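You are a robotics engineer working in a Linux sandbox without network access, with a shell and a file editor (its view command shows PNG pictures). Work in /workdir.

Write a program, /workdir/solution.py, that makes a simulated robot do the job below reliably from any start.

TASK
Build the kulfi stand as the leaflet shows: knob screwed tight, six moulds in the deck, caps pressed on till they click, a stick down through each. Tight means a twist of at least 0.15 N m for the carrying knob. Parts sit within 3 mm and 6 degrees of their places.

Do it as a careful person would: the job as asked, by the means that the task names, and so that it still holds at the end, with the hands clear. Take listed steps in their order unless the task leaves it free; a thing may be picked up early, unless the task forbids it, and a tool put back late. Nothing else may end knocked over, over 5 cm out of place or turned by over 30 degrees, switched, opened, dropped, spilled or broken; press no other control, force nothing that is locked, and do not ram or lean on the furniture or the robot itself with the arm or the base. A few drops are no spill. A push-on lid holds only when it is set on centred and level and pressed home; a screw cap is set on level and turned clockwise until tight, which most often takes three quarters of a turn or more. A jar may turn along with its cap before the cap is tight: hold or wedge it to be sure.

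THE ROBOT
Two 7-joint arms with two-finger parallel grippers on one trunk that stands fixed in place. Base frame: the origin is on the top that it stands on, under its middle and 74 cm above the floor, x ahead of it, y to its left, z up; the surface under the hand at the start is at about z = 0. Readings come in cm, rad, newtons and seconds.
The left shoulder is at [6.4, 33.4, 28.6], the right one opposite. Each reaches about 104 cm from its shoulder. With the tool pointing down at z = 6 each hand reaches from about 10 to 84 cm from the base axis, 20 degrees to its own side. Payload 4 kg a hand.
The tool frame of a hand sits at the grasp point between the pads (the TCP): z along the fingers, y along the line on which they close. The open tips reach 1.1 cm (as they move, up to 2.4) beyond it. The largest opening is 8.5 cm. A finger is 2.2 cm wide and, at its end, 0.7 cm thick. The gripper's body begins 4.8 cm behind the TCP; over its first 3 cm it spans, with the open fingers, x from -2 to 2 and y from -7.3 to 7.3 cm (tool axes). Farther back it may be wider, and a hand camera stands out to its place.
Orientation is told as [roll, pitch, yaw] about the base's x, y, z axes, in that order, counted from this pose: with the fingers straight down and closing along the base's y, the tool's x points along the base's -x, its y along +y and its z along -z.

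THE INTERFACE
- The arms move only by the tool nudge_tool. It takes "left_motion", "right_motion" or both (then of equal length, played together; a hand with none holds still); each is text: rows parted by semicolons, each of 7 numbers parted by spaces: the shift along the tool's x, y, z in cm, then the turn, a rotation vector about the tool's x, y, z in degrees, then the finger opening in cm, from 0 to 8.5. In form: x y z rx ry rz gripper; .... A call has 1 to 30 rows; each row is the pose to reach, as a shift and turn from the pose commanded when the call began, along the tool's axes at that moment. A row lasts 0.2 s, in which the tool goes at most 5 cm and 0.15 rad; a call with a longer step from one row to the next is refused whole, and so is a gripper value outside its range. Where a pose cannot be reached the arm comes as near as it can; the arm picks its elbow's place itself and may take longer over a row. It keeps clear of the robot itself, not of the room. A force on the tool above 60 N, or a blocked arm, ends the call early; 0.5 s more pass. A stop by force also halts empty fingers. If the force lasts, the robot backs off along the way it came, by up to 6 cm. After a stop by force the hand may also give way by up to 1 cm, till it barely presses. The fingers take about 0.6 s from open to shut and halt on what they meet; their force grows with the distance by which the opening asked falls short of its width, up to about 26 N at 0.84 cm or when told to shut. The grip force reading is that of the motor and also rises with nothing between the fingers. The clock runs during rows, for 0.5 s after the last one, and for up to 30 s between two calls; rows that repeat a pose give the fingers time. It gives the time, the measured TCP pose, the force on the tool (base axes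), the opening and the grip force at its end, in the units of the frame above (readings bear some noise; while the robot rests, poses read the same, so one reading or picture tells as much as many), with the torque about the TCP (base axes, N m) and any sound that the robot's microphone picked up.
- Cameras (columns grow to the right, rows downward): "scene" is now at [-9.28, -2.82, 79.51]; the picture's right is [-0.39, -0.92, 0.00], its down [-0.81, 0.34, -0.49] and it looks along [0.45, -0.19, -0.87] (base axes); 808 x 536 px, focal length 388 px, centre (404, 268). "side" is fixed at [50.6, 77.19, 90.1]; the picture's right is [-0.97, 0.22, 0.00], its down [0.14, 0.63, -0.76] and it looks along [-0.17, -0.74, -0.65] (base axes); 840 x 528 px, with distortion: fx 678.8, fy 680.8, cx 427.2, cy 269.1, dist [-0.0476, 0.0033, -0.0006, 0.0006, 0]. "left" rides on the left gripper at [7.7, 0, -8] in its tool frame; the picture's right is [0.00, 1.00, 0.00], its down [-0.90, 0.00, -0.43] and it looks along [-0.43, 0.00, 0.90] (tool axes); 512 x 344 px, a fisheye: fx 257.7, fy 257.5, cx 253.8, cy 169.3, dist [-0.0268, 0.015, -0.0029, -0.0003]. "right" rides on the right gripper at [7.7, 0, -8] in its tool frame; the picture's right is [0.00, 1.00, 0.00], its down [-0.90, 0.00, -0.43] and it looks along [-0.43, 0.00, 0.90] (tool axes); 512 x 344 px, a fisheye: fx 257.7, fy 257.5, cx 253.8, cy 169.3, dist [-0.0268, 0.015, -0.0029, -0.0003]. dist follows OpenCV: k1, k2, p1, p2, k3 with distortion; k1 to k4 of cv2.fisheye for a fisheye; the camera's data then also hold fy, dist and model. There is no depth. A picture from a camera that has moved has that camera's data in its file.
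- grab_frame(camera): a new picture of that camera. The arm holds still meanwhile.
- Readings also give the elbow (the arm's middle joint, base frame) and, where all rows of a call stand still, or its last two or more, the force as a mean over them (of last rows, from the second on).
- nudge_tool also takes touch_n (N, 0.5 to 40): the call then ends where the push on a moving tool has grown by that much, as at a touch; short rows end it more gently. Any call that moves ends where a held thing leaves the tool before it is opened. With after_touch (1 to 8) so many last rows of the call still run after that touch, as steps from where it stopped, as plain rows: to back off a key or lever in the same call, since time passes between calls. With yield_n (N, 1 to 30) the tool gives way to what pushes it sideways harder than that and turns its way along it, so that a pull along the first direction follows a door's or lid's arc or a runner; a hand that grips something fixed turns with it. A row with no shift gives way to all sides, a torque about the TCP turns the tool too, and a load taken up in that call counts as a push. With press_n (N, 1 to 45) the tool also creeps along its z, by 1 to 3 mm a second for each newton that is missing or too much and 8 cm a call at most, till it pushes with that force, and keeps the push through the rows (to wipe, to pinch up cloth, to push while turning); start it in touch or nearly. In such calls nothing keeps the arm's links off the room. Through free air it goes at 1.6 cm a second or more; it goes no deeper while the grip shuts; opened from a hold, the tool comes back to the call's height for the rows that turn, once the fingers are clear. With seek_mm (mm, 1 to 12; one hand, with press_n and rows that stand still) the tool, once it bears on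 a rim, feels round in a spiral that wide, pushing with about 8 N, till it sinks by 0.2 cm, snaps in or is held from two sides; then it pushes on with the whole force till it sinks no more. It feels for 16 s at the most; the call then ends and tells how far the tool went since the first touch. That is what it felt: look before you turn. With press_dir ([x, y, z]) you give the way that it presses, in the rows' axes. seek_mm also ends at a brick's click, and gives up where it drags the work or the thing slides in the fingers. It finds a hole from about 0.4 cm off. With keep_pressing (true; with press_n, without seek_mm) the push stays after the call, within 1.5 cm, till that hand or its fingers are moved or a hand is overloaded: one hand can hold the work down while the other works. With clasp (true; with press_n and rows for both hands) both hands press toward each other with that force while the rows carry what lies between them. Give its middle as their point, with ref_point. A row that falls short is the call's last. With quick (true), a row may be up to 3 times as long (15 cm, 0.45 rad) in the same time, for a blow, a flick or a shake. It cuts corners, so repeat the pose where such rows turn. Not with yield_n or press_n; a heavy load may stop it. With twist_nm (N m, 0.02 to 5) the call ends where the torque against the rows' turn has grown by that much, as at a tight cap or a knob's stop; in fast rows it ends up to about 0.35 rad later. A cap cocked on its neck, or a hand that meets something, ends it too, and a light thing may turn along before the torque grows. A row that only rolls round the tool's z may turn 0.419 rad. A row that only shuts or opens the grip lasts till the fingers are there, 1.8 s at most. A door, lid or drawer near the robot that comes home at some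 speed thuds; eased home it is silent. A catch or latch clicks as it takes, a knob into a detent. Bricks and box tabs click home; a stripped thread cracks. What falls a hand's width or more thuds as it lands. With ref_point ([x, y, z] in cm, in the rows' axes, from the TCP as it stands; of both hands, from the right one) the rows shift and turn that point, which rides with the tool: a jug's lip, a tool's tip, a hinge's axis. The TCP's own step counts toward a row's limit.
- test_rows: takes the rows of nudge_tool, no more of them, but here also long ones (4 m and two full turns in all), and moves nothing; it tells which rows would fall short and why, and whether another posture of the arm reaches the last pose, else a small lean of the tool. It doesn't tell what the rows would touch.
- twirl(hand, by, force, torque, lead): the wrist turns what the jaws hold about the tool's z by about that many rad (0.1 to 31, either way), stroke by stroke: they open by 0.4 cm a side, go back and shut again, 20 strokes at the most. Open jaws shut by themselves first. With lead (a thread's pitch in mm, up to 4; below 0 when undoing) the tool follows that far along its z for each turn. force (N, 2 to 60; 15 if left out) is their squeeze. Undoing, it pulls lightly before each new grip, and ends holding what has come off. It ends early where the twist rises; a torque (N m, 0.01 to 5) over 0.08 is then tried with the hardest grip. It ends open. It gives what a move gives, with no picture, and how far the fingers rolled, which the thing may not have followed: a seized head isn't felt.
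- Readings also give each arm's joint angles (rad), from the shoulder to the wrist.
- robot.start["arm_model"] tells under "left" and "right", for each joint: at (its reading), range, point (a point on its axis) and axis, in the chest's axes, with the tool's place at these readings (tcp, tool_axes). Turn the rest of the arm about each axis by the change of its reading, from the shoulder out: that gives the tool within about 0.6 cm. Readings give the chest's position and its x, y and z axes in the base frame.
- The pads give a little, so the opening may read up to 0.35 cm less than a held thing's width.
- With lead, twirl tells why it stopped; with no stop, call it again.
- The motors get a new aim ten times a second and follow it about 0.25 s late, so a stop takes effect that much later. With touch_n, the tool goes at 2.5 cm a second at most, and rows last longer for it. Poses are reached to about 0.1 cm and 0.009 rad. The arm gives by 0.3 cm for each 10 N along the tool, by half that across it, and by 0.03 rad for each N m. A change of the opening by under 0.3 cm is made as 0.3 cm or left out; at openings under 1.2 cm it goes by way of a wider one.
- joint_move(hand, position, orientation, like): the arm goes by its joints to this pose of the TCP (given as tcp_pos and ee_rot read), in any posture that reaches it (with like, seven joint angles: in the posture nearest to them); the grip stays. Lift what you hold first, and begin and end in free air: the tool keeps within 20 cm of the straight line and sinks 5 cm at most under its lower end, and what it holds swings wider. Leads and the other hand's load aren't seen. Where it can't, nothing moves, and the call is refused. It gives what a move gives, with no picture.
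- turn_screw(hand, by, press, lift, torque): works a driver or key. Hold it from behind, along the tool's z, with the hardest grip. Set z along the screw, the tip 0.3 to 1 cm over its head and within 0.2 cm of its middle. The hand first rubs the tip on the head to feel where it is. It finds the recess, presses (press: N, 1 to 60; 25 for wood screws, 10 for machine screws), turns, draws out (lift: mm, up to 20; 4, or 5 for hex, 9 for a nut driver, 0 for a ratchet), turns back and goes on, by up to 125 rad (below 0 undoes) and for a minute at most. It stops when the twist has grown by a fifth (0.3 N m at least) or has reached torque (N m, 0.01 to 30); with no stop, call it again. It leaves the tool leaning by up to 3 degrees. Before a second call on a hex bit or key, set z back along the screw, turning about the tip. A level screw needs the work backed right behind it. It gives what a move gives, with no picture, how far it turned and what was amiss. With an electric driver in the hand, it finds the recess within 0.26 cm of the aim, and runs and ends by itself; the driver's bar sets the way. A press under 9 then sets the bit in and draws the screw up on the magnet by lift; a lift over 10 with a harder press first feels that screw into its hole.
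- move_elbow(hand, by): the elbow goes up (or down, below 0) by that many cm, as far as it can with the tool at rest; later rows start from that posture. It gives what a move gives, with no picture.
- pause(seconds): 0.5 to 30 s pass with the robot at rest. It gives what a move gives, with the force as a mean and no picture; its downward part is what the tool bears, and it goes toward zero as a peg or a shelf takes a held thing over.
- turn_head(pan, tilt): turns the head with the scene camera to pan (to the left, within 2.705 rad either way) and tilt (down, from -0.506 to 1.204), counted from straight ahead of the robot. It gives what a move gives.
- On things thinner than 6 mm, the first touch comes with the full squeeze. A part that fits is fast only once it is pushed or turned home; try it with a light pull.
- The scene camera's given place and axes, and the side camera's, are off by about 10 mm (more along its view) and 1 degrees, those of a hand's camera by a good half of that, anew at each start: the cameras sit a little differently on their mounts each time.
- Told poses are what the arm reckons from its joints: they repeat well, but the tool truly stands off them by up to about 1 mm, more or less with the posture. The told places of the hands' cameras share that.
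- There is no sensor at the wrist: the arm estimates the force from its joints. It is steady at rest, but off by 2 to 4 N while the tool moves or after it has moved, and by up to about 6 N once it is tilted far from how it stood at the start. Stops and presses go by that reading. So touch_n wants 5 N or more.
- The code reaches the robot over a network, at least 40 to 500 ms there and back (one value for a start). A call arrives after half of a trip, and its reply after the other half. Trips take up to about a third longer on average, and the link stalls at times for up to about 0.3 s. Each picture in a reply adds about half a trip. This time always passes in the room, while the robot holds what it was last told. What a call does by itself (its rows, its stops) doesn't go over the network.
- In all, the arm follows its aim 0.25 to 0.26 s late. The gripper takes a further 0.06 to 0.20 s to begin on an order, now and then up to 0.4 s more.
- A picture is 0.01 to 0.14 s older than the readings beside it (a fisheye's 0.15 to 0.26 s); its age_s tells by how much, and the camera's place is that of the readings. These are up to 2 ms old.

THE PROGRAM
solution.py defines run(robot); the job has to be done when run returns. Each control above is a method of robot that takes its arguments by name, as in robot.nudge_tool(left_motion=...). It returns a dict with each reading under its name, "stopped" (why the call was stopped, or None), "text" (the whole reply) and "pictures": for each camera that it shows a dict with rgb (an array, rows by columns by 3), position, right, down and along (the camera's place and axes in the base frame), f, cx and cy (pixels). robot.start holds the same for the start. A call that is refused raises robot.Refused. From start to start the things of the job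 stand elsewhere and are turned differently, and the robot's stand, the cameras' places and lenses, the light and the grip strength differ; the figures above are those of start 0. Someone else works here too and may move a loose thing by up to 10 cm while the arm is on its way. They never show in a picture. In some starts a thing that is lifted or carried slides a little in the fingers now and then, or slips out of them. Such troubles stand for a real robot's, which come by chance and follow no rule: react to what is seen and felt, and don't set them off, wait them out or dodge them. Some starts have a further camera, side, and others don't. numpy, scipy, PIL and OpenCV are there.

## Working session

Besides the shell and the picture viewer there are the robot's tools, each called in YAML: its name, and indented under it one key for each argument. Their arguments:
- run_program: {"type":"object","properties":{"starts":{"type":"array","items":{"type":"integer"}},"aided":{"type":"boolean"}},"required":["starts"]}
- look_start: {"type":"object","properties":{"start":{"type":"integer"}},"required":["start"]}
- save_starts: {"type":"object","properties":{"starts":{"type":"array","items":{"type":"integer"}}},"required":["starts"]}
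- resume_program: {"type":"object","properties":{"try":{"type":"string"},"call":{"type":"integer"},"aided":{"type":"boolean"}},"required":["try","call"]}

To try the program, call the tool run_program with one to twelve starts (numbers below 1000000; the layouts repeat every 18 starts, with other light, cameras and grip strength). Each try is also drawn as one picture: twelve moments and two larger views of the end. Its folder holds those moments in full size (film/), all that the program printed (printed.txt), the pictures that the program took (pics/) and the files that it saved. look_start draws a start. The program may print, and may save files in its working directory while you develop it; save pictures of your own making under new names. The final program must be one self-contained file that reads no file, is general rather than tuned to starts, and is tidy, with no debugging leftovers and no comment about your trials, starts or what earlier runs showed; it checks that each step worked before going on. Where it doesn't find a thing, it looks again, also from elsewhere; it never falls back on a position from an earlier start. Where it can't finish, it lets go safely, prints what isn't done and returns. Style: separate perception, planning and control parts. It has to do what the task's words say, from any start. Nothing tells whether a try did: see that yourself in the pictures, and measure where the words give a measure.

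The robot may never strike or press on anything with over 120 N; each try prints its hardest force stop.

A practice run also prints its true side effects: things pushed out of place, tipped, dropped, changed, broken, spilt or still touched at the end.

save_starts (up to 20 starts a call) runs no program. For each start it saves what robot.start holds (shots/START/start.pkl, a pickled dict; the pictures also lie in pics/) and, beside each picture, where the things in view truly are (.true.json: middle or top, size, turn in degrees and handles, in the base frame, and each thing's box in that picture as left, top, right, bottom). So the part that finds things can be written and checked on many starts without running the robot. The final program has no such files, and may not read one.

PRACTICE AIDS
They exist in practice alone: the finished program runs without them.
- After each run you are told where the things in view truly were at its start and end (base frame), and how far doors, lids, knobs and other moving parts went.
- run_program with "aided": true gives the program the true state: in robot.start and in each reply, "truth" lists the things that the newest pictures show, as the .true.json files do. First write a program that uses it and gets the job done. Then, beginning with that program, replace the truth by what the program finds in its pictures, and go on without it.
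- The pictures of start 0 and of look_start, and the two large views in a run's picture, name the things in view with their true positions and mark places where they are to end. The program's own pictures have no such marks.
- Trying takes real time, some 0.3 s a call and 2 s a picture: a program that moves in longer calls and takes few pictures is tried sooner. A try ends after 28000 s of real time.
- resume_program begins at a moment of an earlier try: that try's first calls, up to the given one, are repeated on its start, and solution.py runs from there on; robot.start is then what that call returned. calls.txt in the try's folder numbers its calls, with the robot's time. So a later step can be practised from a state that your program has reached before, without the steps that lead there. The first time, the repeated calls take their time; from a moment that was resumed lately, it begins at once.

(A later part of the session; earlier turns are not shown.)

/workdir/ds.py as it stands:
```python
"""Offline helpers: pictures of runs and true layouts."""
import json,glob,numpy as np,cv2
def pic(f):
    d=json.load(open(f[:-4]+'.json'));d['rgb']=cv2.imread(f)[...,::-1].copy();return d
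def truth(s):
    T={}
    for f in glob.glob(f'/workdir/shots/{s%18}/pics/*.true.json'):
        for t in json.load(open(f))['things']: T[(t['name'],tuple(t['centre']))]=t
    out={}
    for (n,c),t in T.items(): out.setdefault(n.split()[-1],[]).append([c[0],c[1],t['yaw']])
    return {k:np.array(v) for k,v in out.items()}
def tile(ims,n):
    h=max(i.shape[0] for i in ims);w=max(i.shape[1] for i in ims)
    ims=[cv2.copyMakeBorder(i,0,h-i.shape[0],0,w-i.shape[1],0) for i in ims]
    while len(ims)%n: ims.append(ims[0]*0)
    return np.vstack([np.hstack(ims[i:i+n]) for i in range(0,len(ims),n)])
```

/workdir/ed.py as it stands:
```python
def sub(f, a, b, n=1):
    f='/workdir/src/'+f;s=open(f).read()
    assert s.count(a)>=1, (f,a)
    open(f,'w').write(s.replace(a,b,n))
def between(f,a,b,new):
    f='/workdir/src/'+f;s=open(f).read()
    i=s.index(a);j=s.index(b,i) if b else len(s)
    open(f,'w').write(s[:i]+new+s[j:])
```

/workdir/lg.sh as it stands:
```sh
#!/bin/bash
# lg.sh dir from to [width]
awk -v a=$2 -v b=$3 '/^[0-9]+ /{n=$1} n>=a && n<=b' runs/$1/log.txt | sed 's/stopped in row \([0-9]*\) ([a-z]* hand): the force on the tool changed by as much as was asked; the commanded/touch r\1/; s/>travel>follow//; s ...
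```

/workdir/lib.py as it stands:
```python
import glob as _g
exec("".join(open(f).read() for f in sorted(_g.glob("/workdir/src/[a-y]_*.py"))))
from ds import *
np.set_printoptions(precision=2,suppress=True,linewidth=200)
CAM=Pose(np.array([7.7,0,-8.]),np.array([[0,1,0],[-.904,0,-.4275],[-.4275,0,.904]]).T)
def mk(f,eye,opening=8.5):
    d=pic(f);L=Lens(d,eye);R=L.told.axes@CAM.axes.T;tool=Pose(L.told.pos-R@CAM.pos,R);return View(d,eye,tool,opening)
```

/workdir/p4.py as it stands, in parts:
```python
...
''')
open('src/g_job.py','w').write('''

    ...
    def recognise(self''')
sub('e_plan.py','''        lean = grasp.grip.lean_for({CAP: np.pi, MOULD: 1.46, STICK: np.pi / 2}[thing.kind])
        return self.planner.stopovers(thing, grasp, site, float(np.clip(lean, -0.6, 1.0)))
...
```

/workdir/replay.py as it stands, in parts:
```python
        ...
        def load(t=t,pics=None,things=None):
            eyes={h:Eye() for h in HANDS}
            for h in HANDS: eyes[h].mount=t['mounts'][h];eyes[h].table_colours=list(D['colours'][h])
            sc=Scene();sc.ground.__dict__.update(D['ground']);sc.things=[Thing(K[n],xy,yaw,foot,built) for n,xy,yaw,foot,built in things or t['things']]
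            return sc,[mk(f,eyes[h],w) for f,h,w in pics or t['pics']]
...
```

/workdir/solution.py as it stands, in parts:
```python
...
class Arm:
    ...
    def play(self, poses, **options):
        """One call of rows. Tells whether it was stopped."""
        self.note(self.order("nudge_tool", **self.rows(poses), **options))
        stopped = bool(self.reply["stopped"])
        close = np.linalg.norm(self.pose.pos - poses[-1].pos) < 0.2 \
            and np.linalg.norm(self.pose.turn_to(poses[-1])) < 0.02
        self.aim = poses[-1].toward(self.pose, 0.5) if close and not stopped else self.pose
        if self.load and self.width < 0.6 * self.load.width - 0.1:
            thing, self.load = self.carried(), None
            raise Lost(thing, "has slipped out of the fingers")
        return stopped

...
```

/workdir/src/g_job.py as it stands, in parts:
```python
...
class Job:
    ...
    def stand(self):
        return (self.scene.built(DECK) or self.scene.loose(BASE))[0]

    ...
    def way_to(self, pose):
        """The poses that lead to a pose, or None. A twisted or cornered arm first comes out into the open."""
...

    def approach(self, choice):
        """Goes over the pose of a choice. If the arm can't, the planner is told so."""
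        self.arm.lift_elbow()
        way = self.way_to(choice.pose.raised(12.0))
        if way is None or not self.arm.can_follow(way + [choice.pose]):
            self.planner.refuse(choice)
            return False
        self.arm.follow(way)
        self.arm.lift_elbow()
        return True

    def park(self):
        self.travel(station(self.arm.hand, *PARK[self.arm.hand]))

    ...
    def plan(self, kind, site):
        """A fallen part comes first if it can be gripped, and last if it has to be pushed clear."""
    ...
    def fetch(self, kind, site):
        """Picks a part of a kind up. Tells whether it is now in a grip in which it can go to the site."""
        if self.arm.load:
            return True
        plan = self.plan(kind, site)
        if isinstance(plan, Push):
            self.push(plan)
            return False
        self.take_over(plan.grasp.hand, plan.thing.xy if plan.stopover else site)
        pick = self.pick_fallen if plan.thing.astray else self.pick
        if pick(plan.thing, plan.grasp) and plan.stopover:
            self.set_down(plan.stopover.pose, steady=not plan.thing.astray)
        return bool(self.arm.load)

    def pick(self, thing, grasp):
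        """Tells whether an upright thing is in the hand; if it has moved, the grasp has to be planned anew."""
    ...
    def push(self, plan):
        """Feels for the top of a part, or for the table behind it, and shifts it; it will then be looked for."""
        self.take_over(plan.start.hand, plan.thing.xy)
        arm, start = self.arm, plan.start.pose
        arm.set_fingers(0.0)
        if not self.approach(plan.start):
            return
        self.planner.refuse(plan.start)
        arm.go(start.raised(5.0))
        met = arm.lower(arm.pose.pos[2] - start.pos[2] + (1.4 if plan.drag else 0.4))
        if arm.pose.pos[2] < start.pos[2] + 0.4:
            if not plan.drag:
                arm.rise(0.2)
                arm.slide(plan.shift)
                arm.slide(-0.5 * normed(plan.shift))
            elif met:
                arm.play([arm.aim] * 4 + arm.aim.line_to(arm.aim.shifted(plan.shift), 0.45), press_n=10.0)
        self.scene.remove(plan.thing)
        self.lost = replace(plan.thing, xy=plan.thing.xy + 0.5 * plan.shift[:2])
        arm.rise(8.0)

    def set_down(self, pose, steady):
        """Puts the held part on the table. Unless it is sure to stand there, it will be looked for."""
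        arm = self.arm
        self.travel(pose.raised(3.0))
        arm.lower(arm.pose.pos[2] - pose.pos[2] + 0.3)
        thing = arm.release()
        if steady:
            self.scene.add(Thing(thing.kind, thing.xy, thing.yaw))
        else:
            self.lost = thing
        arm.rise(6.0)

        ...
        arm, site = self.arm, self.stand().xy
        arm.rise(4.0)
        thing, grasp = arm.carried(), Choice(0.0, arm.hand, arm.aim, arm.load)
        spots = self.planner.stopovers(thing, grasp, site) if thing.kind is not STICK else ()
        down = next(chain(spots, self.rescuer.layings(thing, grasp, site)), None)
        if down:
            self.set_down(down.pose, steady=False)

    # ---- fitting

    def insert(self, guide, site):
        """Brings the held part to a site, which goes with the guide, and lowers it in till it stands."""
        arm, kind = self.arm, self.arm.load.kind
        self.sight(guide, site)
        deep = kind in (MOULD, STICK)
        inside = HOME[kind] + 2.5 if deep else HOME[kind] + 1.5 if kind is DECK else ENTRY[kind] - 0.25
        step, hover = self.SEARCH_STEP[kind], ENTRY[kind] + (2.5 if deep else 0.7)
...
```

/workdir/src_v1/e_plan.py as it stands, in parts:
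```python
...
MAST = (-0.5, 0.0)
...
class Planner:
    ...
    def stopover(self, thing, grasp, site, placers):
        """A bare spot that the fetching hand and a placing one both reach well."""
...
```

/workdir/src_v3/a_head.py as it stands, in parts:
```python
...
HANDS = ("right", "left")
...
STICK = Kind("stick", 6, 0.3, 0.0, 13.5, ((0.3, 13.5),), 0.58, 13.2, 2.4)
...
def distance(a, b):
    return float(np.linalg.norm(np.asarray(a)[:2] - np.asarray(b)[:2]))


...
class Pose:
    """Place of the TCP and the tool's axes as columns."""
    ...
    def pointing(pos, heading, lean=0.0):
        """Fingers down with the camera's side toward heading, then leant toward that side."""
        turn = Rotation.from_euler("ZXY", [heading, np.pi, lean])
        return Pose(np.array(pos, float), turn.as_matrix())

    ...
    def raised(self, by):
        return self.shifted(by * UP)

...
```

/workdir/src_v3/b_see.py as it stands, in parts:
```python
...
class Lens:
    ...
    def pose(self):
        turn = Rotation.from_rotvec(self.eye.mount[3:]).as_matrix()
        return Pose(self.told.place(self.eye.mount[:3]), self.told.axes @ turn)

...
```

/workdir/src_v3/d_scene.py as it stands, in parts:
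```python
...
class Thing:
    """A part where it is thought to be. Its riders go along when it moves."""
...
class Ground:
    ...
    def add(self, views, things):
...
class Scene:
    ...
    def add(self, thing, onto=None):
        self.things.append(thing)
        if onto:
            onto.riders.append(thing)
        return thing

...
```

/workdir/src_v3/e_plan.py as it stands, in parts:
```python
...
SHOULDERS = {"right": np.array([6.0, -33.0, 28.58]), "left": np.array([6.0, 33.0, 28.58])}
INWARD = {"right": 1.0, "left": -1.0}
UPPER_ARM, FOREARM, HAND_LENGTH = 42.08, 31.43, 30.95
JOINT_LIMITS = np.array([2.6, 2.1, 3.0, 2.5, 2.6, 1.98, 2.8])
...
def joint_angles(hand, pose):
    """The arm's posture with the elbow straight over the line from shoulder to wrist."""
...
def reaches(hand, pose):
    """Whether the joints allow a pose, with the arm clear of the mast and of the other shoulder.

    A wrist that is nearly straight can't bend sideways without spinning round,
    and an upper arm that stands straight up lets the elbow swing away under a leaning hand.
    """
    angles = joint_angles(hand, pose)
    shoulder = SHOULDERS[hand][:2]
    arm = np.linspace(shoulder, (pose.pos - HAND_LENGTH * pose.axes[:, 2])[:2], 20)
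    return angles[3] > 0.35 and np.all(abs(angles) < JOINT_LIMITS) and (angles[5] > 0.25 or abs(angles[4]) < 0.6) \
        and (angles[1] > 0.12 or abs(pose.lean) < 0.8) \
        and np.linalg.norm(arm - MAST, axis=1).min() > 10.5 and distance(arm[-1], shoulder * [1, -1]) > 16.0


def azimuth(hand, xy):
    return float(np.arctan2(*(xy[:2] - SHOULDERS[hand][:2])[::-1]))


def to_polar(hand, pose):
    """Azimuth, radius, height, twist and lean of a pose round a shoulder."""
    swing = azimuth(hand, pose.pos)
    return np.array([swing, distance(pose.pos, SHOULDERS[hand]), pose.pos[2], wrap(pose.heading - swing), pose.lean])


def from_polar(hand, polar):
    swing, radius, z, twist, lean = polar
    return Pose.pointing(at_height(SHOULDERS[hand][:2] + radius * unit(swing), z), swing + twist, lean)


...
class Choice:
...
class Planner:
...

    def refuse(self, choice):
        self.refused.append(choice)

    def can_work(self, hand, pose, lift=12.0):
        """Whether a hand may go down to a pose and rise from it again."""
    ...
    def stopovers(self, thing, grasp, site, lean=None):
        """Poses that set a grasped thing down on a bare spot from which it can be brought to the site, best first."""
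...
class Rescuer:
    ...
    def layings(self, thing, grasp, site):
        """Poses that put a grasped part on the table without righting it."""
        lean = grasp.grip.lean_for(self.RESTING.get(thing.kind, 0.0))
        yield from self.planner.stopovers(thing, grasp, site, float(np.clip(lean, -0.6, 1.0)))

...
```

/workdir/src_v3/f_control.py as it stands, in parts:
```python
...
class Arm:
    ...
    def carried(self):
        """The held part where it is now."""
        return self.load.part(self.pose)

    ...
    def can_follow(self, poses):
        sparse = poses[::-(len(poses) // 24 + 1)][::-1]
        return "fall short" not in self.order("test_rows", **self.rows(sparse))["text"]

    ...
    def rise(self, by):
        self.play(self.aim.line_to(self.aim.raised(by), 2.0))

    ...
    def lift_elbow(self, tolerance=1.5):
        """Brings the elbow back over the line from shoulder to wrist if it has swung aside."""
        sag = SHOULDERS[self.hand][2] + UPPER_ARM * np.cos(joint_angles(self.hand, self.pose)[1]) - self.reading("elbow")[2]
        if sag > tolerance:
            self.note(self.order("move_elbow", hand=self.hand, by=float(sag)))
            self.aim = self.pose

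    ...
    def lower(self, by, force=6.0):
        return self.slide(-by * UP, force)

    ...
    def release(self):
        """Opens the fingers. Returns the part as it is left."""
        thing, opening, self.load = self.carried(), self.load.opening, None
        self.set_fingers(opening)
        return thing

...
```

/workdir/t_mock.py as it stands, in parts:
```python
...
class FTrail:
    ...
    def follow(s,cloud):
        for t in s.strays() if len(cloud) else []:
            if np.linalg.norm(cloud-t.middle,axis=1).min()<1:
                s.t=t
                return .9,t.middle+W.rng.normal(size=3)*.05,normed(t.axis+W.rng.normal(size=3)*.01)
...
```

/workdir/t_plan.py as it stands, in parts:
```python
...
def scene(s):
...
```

View /workdir/v/a.png

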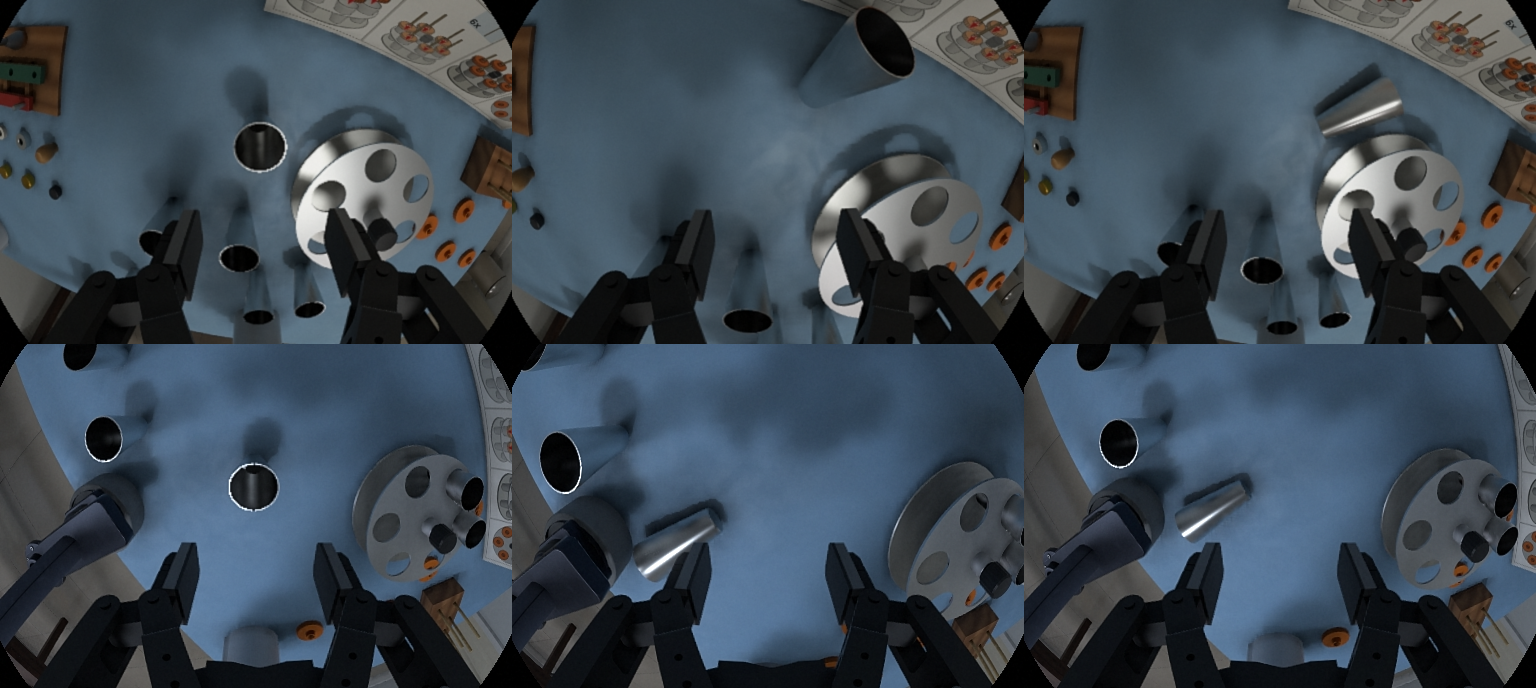

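```bash
cd /workdir; cat replay.py; sed -n 412,417p runs/018_start31/calls.txt | cut -c1-200; ls runs/018_start31; cat t_resc.py
```

```text
"""Rebuilds the scene at each seek tour / survey of a logged run; cached in v/rp_RUN.pk (file names + plain data)."""
from lib import *
from picof import picof
import re,pickle,os
K={k.name:k for k in (*Scene.SOUGHT,STICK)}
def build(run):
    P={p['call']:p for p in picof(run)};L=open(f'runs/{run}/log.txt').read().split('\n')
    eyes={h:Eye() for h in HANDS};hand=lambda p:'right' if 'right' in p['f'] else 'left'
    first=[p for p in P.values() if 'begin' in p['where']];V=[mk(p['f'],eyes[hand(p)]) for p in first]
    sc=Scene();sc.chart(V);T0=[(t.kind.name,t.xy,t.yaw,t.foot,False) for t in sc.things];out=[];tour=[];truth={};kind=None;mounts={h:eyes[h].mount for h in HANDS};lasthand='right'
    for l in L:
        w=l.split()
        if l.startswith('   # DROP'): kind=w[2];truth={}
        if l.startswith('   # calibrate'):
            m=[np.array(eval(x)) for x in re.findall(r'\[.*?\]',l)]
            for hh,x in zip(('left','right') if len(m)==2 else (lasthand,),m): mounts[hh]=np.r_[x[:3],np.radians(x[3:])]
        if l.startswith('   # recognise') or l.startswith('   # chart'):
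            if kind and tour: out.append(dict(kind=kind,call=tour[0]['call'],survey='chart' in l,pics=[(p['f'],hand(p),p['w']) for p in tour],things=[(t.kind.name,t.xy,t.yaw,t.foot,t.built) for t in sc.things],truth=list(truth.values()),mounts=dict(mounts)))
            tour=[]
        if not w or not w[0].isdigit(): continue
        if 'PIC' in w:
            lasthand=w[-1]
            if ('seek>look' in w[1] or 'survey' in w[1]) and 'take_over' not in w[1]: tour.append(P[int(w[0])])
            continue
        m=re.search(r' [lr] (\[.*?\]) F .* w ([-\d.]+)',l)
        if not m: continue
        pos=np.array(eval(m[1]));k=re.search(r'fit_(\w+)',w[2]);k=k and K[k[1]]
        if ' ALL ' in l:
            for n,xy,z,y,t in re.findall(r'(\w+) (\[.*?\]) z(\[.*?\]) y([-\d.]+) t(\d+)',l.split(' ALL ')[1]): truth[n,round(eval(xy)[0]/3),round(eval(xy)[1]/3)]=(n,[*eval(xy),round(np.mean(eval(z)),1)],float(y),int(t))
        if 'pick>seize' in w[2] and float(m[2])>.3:
            c=[t for t in sc.loose(k) if distance(t.xy,pos)<3]
            if c: sc.remove(min(c,key=lambda t:distance(t.xy,pos)))
        if 'let_go>release' in w[2]:
            xy=min(sc.built(CAP),key=lambda t:distance(t.xy,pos)).xy if k is STICK else pos[:2]
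            sc.add(Thing(k,xy,0.,HOME[k],built=True))
            if k is DECK: sc.loose(BASE)[0].built=True
        if 'set_down>release' in w[2] and k in (MOULD,CAP) and False: sc.add(Thing(k,pos[:2]))
    return dict(tours=out,ground=sc.ground.__dict__,colours={h:eyes[h].table_colours for h in HANDS},first=[(p['f'],hand(p),8.5) for p in first],things0=T0)
def tours(run):
    f=f'v/rp_{run}.pk'
    if not os.path.exists(f): pickle.dump(build(run),open(f,'wb'))
    D=pickle.load(open(f,'rb'))
    for t in D['tours']:
        def load(t=t,pics=None,things=None):
            eyes={h:Eye() for h in HANDS}
            for h in HANDS: eyes[h].mount=t['mounts'][h];eyes[h].table_colours=list(D['colours'][h])
            sc=Scene();sc.ground.__dict__.update(D['ground']);sc.things=[Thing(K[n],xy,yaw,foot,built) for n,xy,yaw,foot,built in things or t['things']]
            return sc,[mk(f,eyes[h],w) for f,h,w in pics or t['pics']]
        t['load']=load;t['first']=lambda load=load:load(pics=D['first'],things=D['things0']);yield t
if __name__=='__main__':
    import sys
    for r in sys.argv[1:]: print(r,[(t['call'],t['kind'][0]+'S'*t['survey']) for t in tours(r)][:60])
412 846.3 s nudge_tool
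413 848.9 s nudge_tool
414 854.7 s nudge_tool
415 856.0 s nudge_tool
416 857.1 s nudge_tool
417 859.2 s nudge_tool
calls.txt
film
film.png
log.txt
pics
printed.txt
solution.py
from t_plan import *
import collections
N=int(sys.argv[2]);kind={k.name:k for k in (MOULD,CAP,STICK,KNOB)}[sys.argv[1]];res=collections.Counter();T0=time.time();tm=[]
for s in map(int,sys.argv[3:]):
  rng=np.random.default_rng(s)
  for n in range(N):
    sc=scene(s);P=Planner(sc);R=Rescuer(P);base=sc.loose(BASE)[0]
    for k in (DECK,KNOB,MOULD,CAP,STICK):
        for i in range(k.count if k is not kind else rng.integers(k.count)):
            t=sc.loose(k)[rng.integers(len(sc.loose(k)))];sc.remove(t);build(sc,t,base.xy+(hole_offsets(0)[i] if k.count>1 else 0))
        if k is kind: break
    site=base.xy+hole_offsets(0)[len(sc.built(kind))]
    t=sc.loose(kind)[rng.integers(len(sc.loose(kind)))];sc.remove(t)
    while 1:
        xy=t.xy+(base.xy-t.xy)*rng.uniform(0,.7)+rng.normal(size=2)*5;d=unit(rng.uniform(0,6.28))
        th=stray(kind,at_height(xy,1.5 if kind in(CAP,KNOB) else 0.3),normed(at_height(d*1e-3,-1) if kind is CAP else at_height(d,0)))
        h=th.hull()[:,:2]
        if sc.ground.room_at(h).min()>0.5 and min(o.gap_to(h).min() for o in sc.things)>0 and np.linalg.norm(h[:,None]-TRUNK[:,:2],axis=2).min()>5: break
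    sc.add(th);t0=time.time();p=R.plan(th,site);tm.append(time.time()-t0)
    np_=0
    while p is None and len(sc.loose(kind))>1:
        t=[t for t in sc.loose(kind) if t is not th][0];sc.remove(t);build(sc,t,site);site=base.xy+hole_offsets(0)[len(sc.built(kind))];p=R.plan(th,site);res['later']+=bool(p)
    while p is None and np_<4:
        t0=time.time();u=R.push(th);tm.append(time.time()-t0)
        if not u: break
        np_+=1;hs=np.linspace(0,kind.length,28);c=u.start.pose.place([0,0,2.3]);w=normed(u.shift);P_=th.point(hs)-c;side=abs(P_[:,0]*w[1]-P_[:,1]*w[0])+.01*(P_@w);h=hs[side.argmin()] if kind.length>5 else kind.length/2
        sc.remove(th);th=sc.add(R.pushed(th,h,u.shift-.7*w*(not u.drag)));res["drag"]+=u.drag;p=R.plan(th,site)
    if np_: res['pushes',np_,bool(p)]+=1
    if p is None: res['none']+=1;print(s,'NONE',np_,th.middle.round(),th.axis.round(1),len(R.grasps(th)),'grasps base',base.xy.round(),'open %.1f'%R.openness(th,[t for t in sc.things if t is not th]),'room %.1f'%sc.ground.room_at(th.middle[None,:2])[0],min((round(float(t.gap_to(th.middle[:2])),1),t.kind.name) for t in sc.things if t is not th));continue
    g=p.grasp
    direct=p.stopover is None or g.grip.part(p.stopover.pose).tilt<1.1
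    res['direct' if direct else 'lay']+=1
    if not P.route(g.hand,station(g.hand,*PARK[g.hand]),g.pose.raised(6),hand_balls(g.grip.opening)): print(s,'NOWAY',xy.round())
print(kind.name,sorted(res.items(),key=str),'time mean %.1f max %.1f'%(np.mean(tm),max(tm)))
```

```bash
cd /workdir; python - <<'E'
from lib import *
for tw in np.arange(-3,3.1,.2):
    xy=np.array([44.05,-15.82])
    for z in (5.1,28.3):
        p=Pose.pointing([*xy,z],azimuth('right',xy)+tw,1.46)
        print('%.1f'%tw,joint_angles('right',p).round(2),reaches('right',p),end='   ')
    print()
E
python - <<'E'
import pickle
d=pickle.load(open('/workdir/shots/1/start.pkl','rb'))
for j in d['arm_model']['right']['joints'] if 'joints' in d['arm_model']['right'] else [d['arm_model']['right']]: print(j)
E
```

```text
-3.0 [ 0.48  1.84  0.    0.    0.21  2.75 -2.93] False   -3.0 [ 0.48  1.38  0.    0.35  0.3   2.86 -2.85] False   
-2.8 [ 0.57  1.84  0.    0.    0.48  2.71 -2.67] False   -2.8 [ 0.57  1.33  0.    0.47  0.54  2.75 -2.61] False   
-2.6 [ 0.65  1.73  0.    0.29  0.54  2.51 -2.65] False   -2.6 [ 0.65  1.26  0.    0.63  0.65  2.61 -2.52] False   
-2.4 [ 0.74  1.62  0.    0.57  0.59  2.31 -2.66] False   -2.4 [ 0.74  1.18  0.    0.8   0.72  2.47 -2.49] False   
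-2.2 [ 0.82  1.53  0.    0.8   0.66  2.14 -2.68] False   -2.2 [ 0.82  1.11  0.    0.99  0.78  2.32 -2.48] False   
-2.0 [ 0.9   1.46  0.    1.01  0.73  1.98 -2.71] True   -2.0 [ 0.9   1.03  0.    1.18  0.84  2.17 -2.49] False   
-1.8 [ 0.98  1.4   0.    1.22  0.82  1.83 -2.76] True   -1.8 [ 0.98  0.95  0.    1.37  0.9   2.02 -2.52] False   
-1.6 [ 1.05  1.35  0.    1.42  0.92  1.69 -2.84] False   -1.6 [ 1.05  0.87  0.    1.56  0.98  1.88 -2.57] True   
-1.4 [ 1.12  1.32  0.    1.61  1.04  1.57 -2.95] False   -1.4 [ 1.12  0.8   0.    1.76  1.07  1.75 -2.63] True   
-1.2 [ 1.18  1.3   0.    1.8   1.18  1.48 -3.1 ] False   -1.2 [ 1.18  0.73  0.    1.95  1.18  1.64 -2.72] True   
-1.0 [1.22 1.31 0.   1.98 1.36 1.43 3.  ] False   -1.0 [ 1.22  0.67  0.    2.15  1.32  1.54 -2.83] False   
-0.8 [1.25 1.35 0.   2.15 1.56 1.45 2.78] True   -0.8 [ 1.25  0.63  0.    2.34  1.5   1.47 -2.97] False   
-0.6 [1.24 1.43 0.   2.31 1.76 1.57 2.55] True   -0.6 [1.24 0.61 0.   2.54 1.73 1.46 3.14] False   
-0.4 [1.15 1.57 0.   2.45 1.95 1.83 2.34] True   -0.4 [1.15 0.64 0.   2.73 2.03 1.56 2.93] False   
-0.2 [0.91 1.73 0.   2.54 2.17 2.28 2.29] False   -0.2 [0.91 0.78 0.   2.91 2.42 1.89 2.78] False   
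0.0 [ 0.42  1.82  0.    2.58 -3.14  2.71 -3.14] False   0.0 [ 0.42  0.97  0.    3.03 -3.14  2.32 -3.14] False   
0.2 [-0.06  1.73  0.    2.54 -2.17  2.28 -2.29] False   0.2 [-0.06  0.78  0.    2.91 -2.42  1.89 -2.78] False   
0.4 [-0.3   1.57  0.    2.45 -1.95  1.83 -2.34] True   0.4 [-0.3   0.64  0.    2.73 -2.03  1.56 -2.93] False   
0.6 [-0.39  1.43  0.    2.31 -1.76  1.57 -2.55] True   0.6 [-0.39  0.61  0.    2.54 -1.73  1.46 -3.14] False   
0.8 [-0.4   1.35  0.    2.15 -1.56  1.45 -2.78] True   0.8 [-0.4   0.63  0.    2.34 -1.5   1.47  2.97] False   
1.0 [-0.38  1.31  0.    1.98 -1.36  1.43 -3.  ] False   1.0 [-0.38  0.67  0.    2.15 -1.32  1.54  2.83] False   
1.2 [-0.33  1.3   0.    1.8  -1.18  1.48  3.1 ] False   1.2 [-0.33  0.73  0.    1.95 -1.18  1.64  2.72] True   
1.4 [-0.27  1.32  0.    1.61 -1.04  1.57  2.95] False   1.4 [-0.27  0.8   0.    1.76 -1.07  1.75  2.63] True   
1.6 [-0.2   1.35  0.    1.42 -0.92  1.69  2.84] False   1.6 [-0.2   0.87  0.    1.56 -0.98  1.88  2.57] True   
1.8 [-0.13  1.4   0.    1.22 -0.82  1.83  2.76] True   1.8 [-0.13  0.95  0.    1.37 -0.9   2.02  2.52] False   
2.0 [-0.05  1.46  0.    1.01 -0.73  1.98  2.71] True   2.0 [-0.05  1.03  0.    1.18 -0.84  2.17  2.49] False   
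2.2 [ 0.03  1.53  0.    0.8  -0.66  2.14  2.68] False   2.2 [ 0.03  1.11  0.    0.99 -0.78  2.32  2.48] False   
2.4 [ 0.11  1.62  0.    0.57 -0.59  2.31  2.66] False   2.4 [ 0.11  1.18  0.    0.8  -0.72  2.47  2.49] False   
2.6 [ 0.2   1.73  0.    0.29 -0.54  2.51  2.65] False   2.6 [ 0.2   1.26  0.    0.63 -0.65  2.61  2.52] False   
2.8 [ 0.28  1.84  0.    0.   -0.48  2.71  2.67] False   2.8 [ 0.28  1.33  0.    0.47 -0.54  2.75  2.61] False   
3.0 [ 0.36  1.84  0.    0.   -0.21  2.75  2.93] False   3.0 [ 0.36  1.38  0.    0.35 -0.3   2.86  2.85] False   
{'at': [-0.44157, 0.31748, 0.30055, 1.49802, -0.09495, 1.34041, -2.39162], 'range': [[-3.05433, 3.05433], [-2.19911, 2.19911], [-3.05433, 3.05433], [0.03491, 2.53073], [-3.05433, 3.05433], [-2.04204, 2.04204], [-3.05433, 3.05433]], 'point': [[6.0, -33.0, -12.83], [5.77, -33.49, 0.0], [11.43, -36.87, 19.99], [17.79, -39.2, 39.92], [33.07, -52.56, 35.1], [40.63, -59.57, 32.68], [40.64, -59.56, 15.94]], 'axis': [[0.0, 0.0, 1.0], [0.4274, 0.9041, 0.0], [-0.2822, 0.1334, -0.95], [0.6625, 0.7433, -0.0924], [-0.7125, 0.6635, 0.2283], [0.6815, 0.7319, -0.0001], [0.0001, 0.0, 1.0]], 'slides': [False, False, False, False, False, False, False], 'tcp': [40.64, -59.56, 1.73], 'tool_axes': [[-1.0, -0.0002, 0.0001], [-0.0002, 1.0, 0.0], [-0.0001, 0.0, -1.0]]}
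```

```bash
cd /workdir; ./lg.sh 018_start34 384 397 200;  ./lg.sh 018_start34 397 430 200 | grep "#\s*\(plan\|push\|track\|recog\|chart\)\|!!"; echo; ./lg.sh 018_start38 66 100 170
```

```text
384 736s cap>let_go>rise>order r [40.84,-7.67,17.93] F [2,-1,-0] Mz -0.20 w 3.6 q7 -0.6   
   # transfer cap mid [26.07,-40.1,0.5] axis [0,0,1] cost 5.2 right at [25.87,-40.03,3.72] twist 0.0 lean -0.20 griplean -0.20 foot [0.94,-0,3.6] stop ([32.83,-45.87,3.72],-0.2)
386 740s cap>pick>approach>follow>order r [25.91,-40.02,15.74] F [0,1,-0] Mz -0.17 w 3.6 q3 0.2 q7 0.1   
   # cap at [26.07,-40.1] z0.00: [26.08,-40.07] yaw -0.000 g -0.07 sup 0.99 seen 1.00
388 742s cap>pick>go>follow>order r [25.85,-40.03,7.66] F [-0,0,1] w 3.6 q3 0.2 q7 0.1   
   # cap at [26.08,-40.07] z0.00: [26.11,-40.05] yaw -0.000 g -0.03 sup 0.99 seen 1.00
390 744s cap>pick>go>follow>order r [25.9,-40.05,6.3] F [-1,1,0] w 3.6 q3 0.2 q7 0.1   
391 746s cap>pick>lower>slide>order r [25.97,-40.03,3.66] F [1,-0,-0] Mz 0.15 w 3.6 q7 0.2 {t6.0}  
392 748s cap>pick>seize>set_fingers>order r [25.97,-40.03,3.68] F [1,-1,-0] Mz 0.15 w 0.0 q7 0.2   
393 750s cap>pick>let_be>set_fingers>order r [25.98,-40.03,3.67] F [0,-0,-0] Mz 0.14 w 3.6 q7 0.2   
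394 751s cap>pick>let_be>rise>order r [25.87,-40.04,9.66] F [1,0,-2] Mz -0.19 w 3.6 q3 0.2 q7 0.1   
!! Setback: the cap couldn't be gripped.
395 753s back_off>rise>order r [25.87,-39.94,14.72] F [1,0,-1] w 3.6 q3 0.2 q7 0.1   
396 756s search>seek>views_from>follow>order r [21.76,-43,17.62] F [2,-0,-0] Mz -0.12 w 8.52 q3 0.4 q7 -0.9   
397 759s search>seek>views_from>follow>order r [18.23,-44.43,20.02] F [0,-0,-2] Mz -0.15 w 8.52 q3 0.2 q7 -2.0   
   # recognise None
   # track cap mid [18.28,-37.17,0.5] axis [0,0,1]
   # recognise None
   # track cap mid [18.32,-37.15,0.5] axis [0,0,1]

67 151s knob>pick>approach>follow>order l [31.06,-12.48,14.98] F [0,2,-0] Mz 0.16 w 4.83 q3 -0.3 q7 0.2   
   # knob at [31.05,-12.42] z0.00: [31.06,-12.43] yaw 0.000 g -0.02 sup 0.89 seen 1.00
69 153s knob>pick>go>follow>order l [31.1,-12.38,7.11] F [1,1,-1] Mz 0.35 w 4.83 q3 -0.3 q7 0.2   
   # knob at [31.06,-12.43] z0.00: [31.02,-12.44] yaw 0.000 g -0.03 sup 0.88 seen 1.00
71 155s knob>pick>go>follow>order l [30.97,-12.42,5.57] F [1,2,1] Mz 0.28 w 4.83 q3 -0.3 q7 0.2   
72 157s knob>pick>lower>slide>order l [31.03,-12.46,3.05] F [1,2,2] Mz 0.29 w 4.83 q3 -0.2 q7 0.2 {t6.0}  
73 159s knob>pick>seize>set_fingers>order l [31.04,-12.46,3.07] F [1,2,2] Mz 0.29 w 3.01 q3 -0.2 q7 0.2   
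74 160s knob>pick>rise>order l [30.99,-12.45,6.09] F [1,1,-1] w 3.01 q3 -0.3 q7 0.2   
75 164s knob>insert>sight>measure>views_from>follow>order l [36.71,-8.5,11.99] F [-0,1,-2] w 3.01 q7 -0.9   
76 167s knob>insert>sight>measure>views_from>follow>order l [41.39,-4.22,14.52] F [-0,1,-0] w 3.01 q3 0.5 q7 -2.0   
   # knob at [41.39,-4.24] z11.45: [41.46,-4.16] yaw 2.931 g 0.01 sup 0.65 seen 0.68
   # look foot [0.05,0.07,3.07]
   # deck at [41.9,0.77] z5.40: [41.96,0.77] yaw -0.671 g -0.04 sup 0.81 seen 0.73
78 170s knob>insert>sight>order l [41.96,0.81,14.62] F [0,0,-0] Mz 0.10 w 3.01 q3 0.5 q7 -1.9   
79 171s knob>insert>go>follow>order l [41.92,0.71,12.58] F [0,1,1] Mz 0.24 w 3.01 q3 0.5 q7 -1.9   
80 172s knob>insert>lower>slide>order l [41.91,0.71,12.42] F [-0,1,1] Mz 0.23 w 3.01 q3 0.5 q7 -1.9 {t6.0} STOP touch r3 p 
81 173s knob>insert>rise>order l [41.91,0.72,13.2] F [1,1,-1] w 3.01 q3 0.5 q7 -1.9   
82 175s knob>insert>go>follow>order l [42.03,0.66,13.05] F [0,2,1] Mz 0.10 w 3.01 q3 0.5 q7 -1.9   
83 176s knob>insert>lower>slide>order l [42.05,0.67,12.44] F [0,2,1] Mz 0.23 w 3.01 q3 0.5 q7 -1.9 {t6.0} STOP touch r5 p 
84 178s knob>insert>rise>order l [42.01,0.67,13.12] F [1,-0,-2] w 3.01 q3 0.5 q7 -1.9   
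85 179s knob>insert>go>follow>order l [41.8,0.74,13.19] F [0,-1,-1] w 3.01 q3 0.5 q7 -1.9   
86 180s knob>insert>lower>slide>order l [41.82,0.71,12.45] F [0,2,3] Mz 0.32 w 3.01 q3 0.5 q7 -1.9 {t6.0} STOP touch r4 p 
87 182s knob>insert>rise>order l [41.76,0.75,13.08] F [0,1,-0] w 3.01 q3 0.5 q7 -1.9   
88 183s knob>insert>go>follow>order l [41.95,0.74,13.23] F [0,0,-1] Mz 0.15 w 3.01 q3 0.5 q7 -1.9   
89 184s knob>insert>centre>order l [41.93,0.86,13.22] F [0,1,-0] Mz 0.19 w 3.01 q3 0.5 q7 -1.9   
90 186s knob>insert>lower>slide>order l [42.01,0.9,12.31] F [0,2,2] Mz 0.26 w 3.01 q3 0.5 q7 -1.9 {t6.0} STOP touch r5 p 
91 187s knob>insert>rise>order l [41.96,0.87,13.03] F [1,1,-1] w 3.01 q3 0.5 q7 -1.9   
92 188s knob>insert>go>follow>order l [41.81,0.57,12.99] F [2,2,0] Mz 0.18 w 3.01 q3 0.5 q7 -1.9   
93 190s knob>insert>lower>slide>order l [41.87,0.56,12.44] F [-1,1,2] Mz 0.29 w 3.01 q3 0.5 q7 -1.9 {t6.0} STOP touch r4 p 
94 191s knob>insert>rise>order l [41.82,0.57,13.09] F [0,1,-0] w 3.01 q3 0.5 q7 -1.9   
95 192s knob>insert>go>follow>order l [41.81,0.8,13.21] F [0,1,0] w 3.01 q3 0.5 q7 -1.9   
96 194s knob>insert>lower>slide>order l [41.84,0.78,12.46] F [-0,2,2] Mz 0.30 w 3.01 q3 0.5 q7 -1.9 {t6.0} STOP touch r5 p 
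97 195s knob>insert>rise>order l [41.81,0.8,13.2] F [1,1,-2] w 3.01 q3 0.5 q7 -1.9   
98 196s knob>insert>go>follow>order l [41.98,0.64,13.05] F [0,1,-1] Mz 0.13 w 3.01 q3 0.5 q7 -1.9   
99 198s knob>insert>lower>slide>order l [42,0.61,12.43] F [0,1,2] Mz 0.21 w 3.01 q3 0.5 q7 -1.9 {t6.0} STOP touch r5 p 
100 199s knob>insert>rise>order l [41.99,0.54,13.13] F [0,1,0] w 3.01 q3 0.5 q7 -1.9   
```

```bash
cd /workdir; ./lg.sh 018_start38 100 200 150 | grep "lower\|#\|!!\|seize\|release" | cut -c1-150 | head -60
```

```text
102 202s knob>insert>lower>slide>order l [42.13,0.7,12.44] F [-0,1,2] Mz 0.27 w 3.01 q3 0.5 q7 -1.9 {t6.0} STOP touch r4 p 
106 207s knob>insert>lower>slide>order l [42.1,0.89,12.35] F [-0,1,1] Mz 0.18 w 3.01 q3 0.5 q7 -1.9 {t6.0} STOP touch r5 p 
111 214s knob>insert>lower>slide>order l [42.06,0.93,12.29] F [1,1,2] Mz 0.38 w 3.01 q3 0.5 q7 -1.9 {t6.0} STOP touch r5 p 
116 220s knob>insert>lower>slide>order l [41.99,1.01,12.02] F [1,0,1] Mz 0.28 w 3.01 q3 0.5 q7 -1.9 {t6.0} STOP touch r6 p 
119 224s knob>insert>lower>slide>order l [41.8,0.93,12.47] F [0,3,2] Mz 0.16 w 3.01 q3 0.5 q7 -1.9 {t6.0} STOP touch r3 p 
122 228s knob>insert>lower>slide>order l [41.64,0.83,12.47] F [1,-0,1] Mz 0.15 w 3.01 q3 0.5 q7 -1.9 {t6.0} STOP touch r5 p 
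125 232s knob>insert>lower>slide>order l [41.67,0.76,12.44] F [1,2,2] Mz 0.24 w 3.01 q3 0.5 q7 -1.9 {t6.0} STOP touch r4 p 
128 236s knob>insert>lower>slide>order l [41.71,0.55,12.49] F [0,1,2] Mz 0.23 w 3.01 q3 0.5 q7 -1.9 {t6.0} STOP touch r5 p 
134 244s knob>insert>lower>slide>order l [41.72,0.42,12.46] F [1,1,3] Mz 0.29 w 3.01 q3 0.5 q7 -1.9 {t6.0} STOP touch r5 p 
138 249s knob>insert>lower>slide>order l [41.9,0.48,12.47] F [1,0,2] Mz 0.37 w 3.01 q3 0.5 q7 -1.9 {t6.0} STOP touch r5 p 
141 253s knob>insert>lower>slide>order l [42.04,0.42,12.48] F [-1,1,1] Mz 0.25 w 3.01 q3 0.5 q7 -1.9 {t6.0} STOP touch r5 p 
144 257s knob>insert>lower>slide>order l [42.18,0.59,12.47] F [0,2,1] Mz 0.38 w 3.01 q3 0.5 q7 -1.9 {t6.0} STOP touch r5 p 
148 267s knob>insert>put_aside>set_down>lower>slide>order l [23.94,-16,3.67] F [-0,1,1] Mz 0.33 w 3.01 q7 -0.8 {t6.0} STOP touch r11  
149 268s knob>insert>put_aside>set_down>release>set_fingers>order l [23.94,-16,3.66] F [-1,1,0] Mz 0.31 w 4.83 q7 -0.8   
!! Setback: the knob didn't go in.
   # recognise None
   # follow score 0.95 [23.95,-16.02,1.22] [-0.11,-0.04,0.99]
   # track knob mid [23.85,-16.02,1.4] axis [0,0,1]
   # transfer knob mid [23.85,-16.02,1.4] axis [0,0,1] cost 2.5 left at [23.85,-16.02,3.1] twist 0.0 lean -0.00 griplean 0.00 foot [0,-0,3.1] stop Non
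   # knob at [23.85,-16.02] z0.00: [23.78,-16.06] yaw -0.000 g -0.02 sup 0.93 seen 1.00
   # knob at [23.78,-16.06] z0.00: [23.79,-16.05] yaw 0.000 g -0.03 sup 0.93 seen 1.00
170 310s knob>pick>lower>slide>order l [23.79,-16.07,3.08] F [0,1,2] Mz 0.10 w 4.83 q3 -0.3 q7 -0.2 {t6.0}  
171 311s knob>pick>seize>set_fingers>order l [23.8,-16.08,3.1] F [0,1,2] w 2.87 q3 -0.3 q7 -0.2   
   # knob at [41.48,-4.19] z11.53: [41.49,-4.33] yaw 2.691 g -0.03 sup 1.00 seen 0.65
   # look foot [-0.18,0.03,3.1]
   # deck at [41.96,0.77] z5.40: [41.62,0.91] yaw -0.668 g -0.04 sup 0.78 seen 0.73
178 325s knob>insert>lower>slide>order l [41.62,1.13,11.44] F [1,1,2] Mz 0.19 w 2.87 q3 0.4 q7 -1.9 {t6.0} STOP touch r7 p 
180 333s knob>screw>release>set_fingers>order l [41.59,1.05,11.34] F [0,1,1] Mz 0.18 w 4.83 q3 -0.8 q7 1.7   
183 341s knob>screw>seize>set_fingers>order l [41.63,1.19,11.3] F [1,1,-0] Mz 0.12 w 3.01 q3 0.4 q7 -1.9   
185 349s knob>screw>release>set_fingers>order l [41.44,1.09,11.2] F [2,0,1] Mz 0.15 w 4.79 q3 -0.8 q7 1.7   
188 357s knob>screw>seize>set_fingers>order l [41.61,1.18,11.28] F [-1,2,2] w 2.97 q3 0.4 q7 -1.9   
190 366s knob>screw>release>set_fingers>order l [41.49,1.07,11.18] F [1,2,-1] Mz 0.10 w 4.83 q3 -0.8 q7 1.7   
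193 375s knob>screw>seize>set_fingers>order l [41.61,1.2,11.17] F [-2,0,0] Mz 0.11 w 2.97 q3 0.4 q7 -1.9   
195 383s knob>screw>release>set_fingers>order l [41.49,1.09,11.08] F [0,1,0] Mz 0.15 w 4.76 q3 -0.8 q7 1.7   
198 391s knob>screw>seize>set_fingers>order l [41.62,1.13,11.06] F [0,1,1] w 3.01 q3 0.4 q7 -1.9   
200 398s knob>screw>release>set_fingers>order l [41.63,1.06,11] F [0,0,-0] Mz 0.21 w 4.79 q7 -0.2   
```

```bash
cd /workdir; python - <<'E'
from ed import *
sub('e_plan.py','''    A wrist that is nearly straight can't bend sideways without spinning round,
    and an upper arm that stands straight up lets the elbow swing away under a leaning hand.
    """
    angles = joint_angles(hand, pose)
    shoulder = SHOULDERS[hand][:2]
    arm = np.linspace(shoulder, (pose.pos - HAND_LENGTH * pose.axes[:, 2])[:2], 20)
    return angles[3] > 0.35 and np.all(abs(angles) < JOINT_LIMITS) and (angles[5] > 0.25 or abs(angles[4]) < 0.6) \\
        and (angles[1] > 0.12 or abs(pose.lean) < 0.8) \\
        and np.linalg.norm(arm - MAST, axis=1).min() > 10.5 and distance(arm[-1], shoulder * [1, -1]) > 16.0
''','''    The wrist has to be wound the same way as the hand is twisted, and can't bend sideways if it is nearly straight.
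    An upper arm that stands straight up lets the elbow swing away under a leaning hand.
    """
    angles = _, lift, _, elbow, roll, bend, spin = joint_angles(hand, pose)
    shoulder, twist = SHOULDERS[hand][:2], to_polar(hand, pose)[3]
    arm = np.linspace(shoulder, (pose.pos - HAND_LENGTH * pose.axes[:, 2])[:2], 20)
    return elbow > 0.35 and np.all(abs(angles) < JOINT_LIMITS) and abs(roll + spin - INWARD[hand] * twist) < np.pi \\
        and (bend > 0.25 or abs(roll) < 0.6) and (lift > 0.12 or abs(pose.lean) < 0.8) \\
        and np.linalg.norm(arm - MAST, axis=1).min() > 10.5 and distance(arm[-1], shoulder * [1, -1]) > 16.0
''')
between('g_job.py','    def approach(self, choice):','    def park(','''    def approach(self, choice, height=12.0):
        """Goes to some height over the pose of a choice. If the arm can't, the planner won't choose it again."""
        self.arm.lift_elbow()
        way = self.way_to(choice.pose.raised(height))
        self.planner.refused.append(choice)
        if way is None or not self.arm.can_follow(way + [choice.pose]):
            return False
        self.arm.follow(way)
        self.planner.refused.pop()
        self.arm.lift_elbow()
        return True

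''')
sub('g_job.py','self.planner.refuse(plan.start)','self.planner.refused.append(plan.start)')
sub('e_plan.py','''    def refuse(self, choice):
        self.refused.append(choice)

''','')
sub('g_job.py','''        if pick(plan.thing, plan.grasp) and plan.stopover:
            self.set_down(plan.stopover.pose, steady=not plan.thing.astray)
''','''        if pick(plan.thing, plan.grasp) and plan.stopover and not self.set_down(plan.stopover, steady=not plan.thing.astray):
            self.put_aside()
''')
between('g_job.py','    def set_down(self, pose, steady):','    # ---- fitting','''    def set_down(self, down, steady):
        """Tells whether the held part has been put on the table. Unless it is sure to stand there, it will be looked for."""
        arm = self.arm
        if not self.approach(down, 3.0):
            return False
        arm.lower(arm.pose.pos[2] - down.pose.pos[2] + 0.3)
        thing = arm.release()
        if steady:
            self.scene.add(Thing(thing.kind, thing.xy, thing.yaw))
        else:
            self.lost = thing
        arm.rise(6.0)
        return True

    def put_aside(self):
        """Stands the held part on the table, or else lays it there, to be gripped anew."""
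        arm, site = self.arm, self.stand().xy
        arm.rise(4.0)
        thing, grasp = arm.carried(), Choice(0.0, arm.hand, arm.aim, arm.load)
        standings = self.planner.stopovers(thing, grasp, site) if thing.kind is not STICK else ()
        for down in chain(islice(standings, 4), islice(self.rescuer.layings(thing, grasp, site), 4)):
            if self.set_down(down, steady=False):
                return

''')
E
grep -n "refuse" src/*.py src/*.txt | grep -v z_dev; cat > t_w.py <<'E'
from lib import *
import itertools
# continuity check of the winding rule: follow lean from 0 up at fixed twist
bad=0;n=0
for hand in HANDS:
  for r,z,tw,L in itertools.product((25,35,45,55),(4,15,30),np.arange(-3,3.01,.2),(-.8,-.4,.5,1.,1.5)):
    ls=np.linspace(0,L,30);P=[from_polar(hand,(0,r,z,tw,l)) for l in ls];Q=np.unwrap([joint_angles(hand,p) for p in P],axis=0)
    if reaches(hand,P[-1]):
        n+=1
        if abs(Q[-1]-joint_angles(hand,P[-1])).max()>1: bad+=1;print(hand,r,z,round(tw,1),L,Q[-1].round(1))
print(n,bad)
E
python t_w.py | tail -12; for k in mould; do timeout 500 python t_resc.py $k 8 0 1 2 3 4 5 6 7 8 9 10 11 12 13 14 15 16 17 | tail -8; done
```

```text
src/e_plan.py:227:        self.refused = []
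src/e_plan.py:236:            and not any(choice.is_like(hand, pose, 0.25) for choice in self.refused)
src/f_control.py:31:            raise Trouble(f"{tool} was refused: {refusal}") from refusal
src/g_job.py:121:        self.planner.refused.append(choice)
src/g_job.py:125:        self.planner.refused.pop()
src/g_job.py:319:        self.planner.refused.append(plan.start)
1966 0
8 NONE 0 [  5. -20.   2.] [-0.5  0.9  0.1] 0 grasps base [ 37. -29.] open 8.7 room 9.4 (23.7, 'base')
mould [('direct', 115), ('drag', 12), ('later', 7), ('lay', 28), ('none', 1), (('pushes', 1, True), 15), (('pushes', 2, True), 1)] time mean 0.5 max 6.2
```

```bash
cd /workdir; for d in runs/*/; do if ! grep -q "_WHEN\|def _exp" $d/solution.py 2>/dev/null; then [ -f $d/printed.txt ] && echo "$(basename $d): $(grep -h "Setback\|Stopped" $d/printed.txt | uniq | sed 's/Setback: the //; s/ out of the fingers//' | tr '\n' '|' | cut -c1-170)"; fi; done | grep -v ": $"; echo; for d in runs/*/; do if grep -q "_WHEN" $d/solution.py 2>/dev/null; then grep -h "slipped\|slid\|isn't where" $d/printed.txt; fi; done | sort | uniq -c; cat runs/018*/log.txt | grep -c SLID
```

```text
012_start2: Stopped: the mould has slipped. Not done: mould 3, mould 4, mould 5, mould 6, cap 1, cap 2, cap 3, cap 4, cap 5, cap 6, stick 1, stick 2, stick 3, stick 4, stick 5, stick
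012_start8: Stopped: it failed again and again. Not done: mould 2, mould 3, mould 4, mould 5, mould 6, cap 1, cap 2, cap 3, cap 4, cap 5, cap 6, stick 1, stick 2, stick 3, stick 4, s
013_start10: cap has slid in the fingers.|
013_start11: knob wasn't where it had been.|Stopped: the same step fails again and again. Not done: knob, mould, cap, stick.|
013_start2: cap has slid in the fingers.|stick has slipped.|
013_start3: deck has slid in the fingers.|knob has slid in the fingers.|
013_start6: knob has slid in the fingers.|right hand didn't get where it was sent.|cap has slid in the fingers.|
013_start7: mould has slipped.|
018_start30: mould has slipped.|
018_start31: mould isn't where it was.|right hand didn't get where it was sent.|Stopped: the same step fails again and again. Not fitted: 1 x mould, 6 x cap, 6 x stick.|
018_start33: mould isn't where it was.|
018_start34: mould has slipped.|cap couldn't be gripped.|
018_start36: deck has slipped.|mould has slipped.|
018_start38: knob didn't go in.|
018_start40: mould has slipped.|
018_start41: mould has slipped.|

      8 Setback: the knob has slid in the fingers.
      2 Setback: the knob has slipped out of the fingers.
      6 Setback: the knob isn't where it was.
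      1 Setback: the mould has slipped out of the fingers.
      2 Setback: the mould isn't where it was.
9
```

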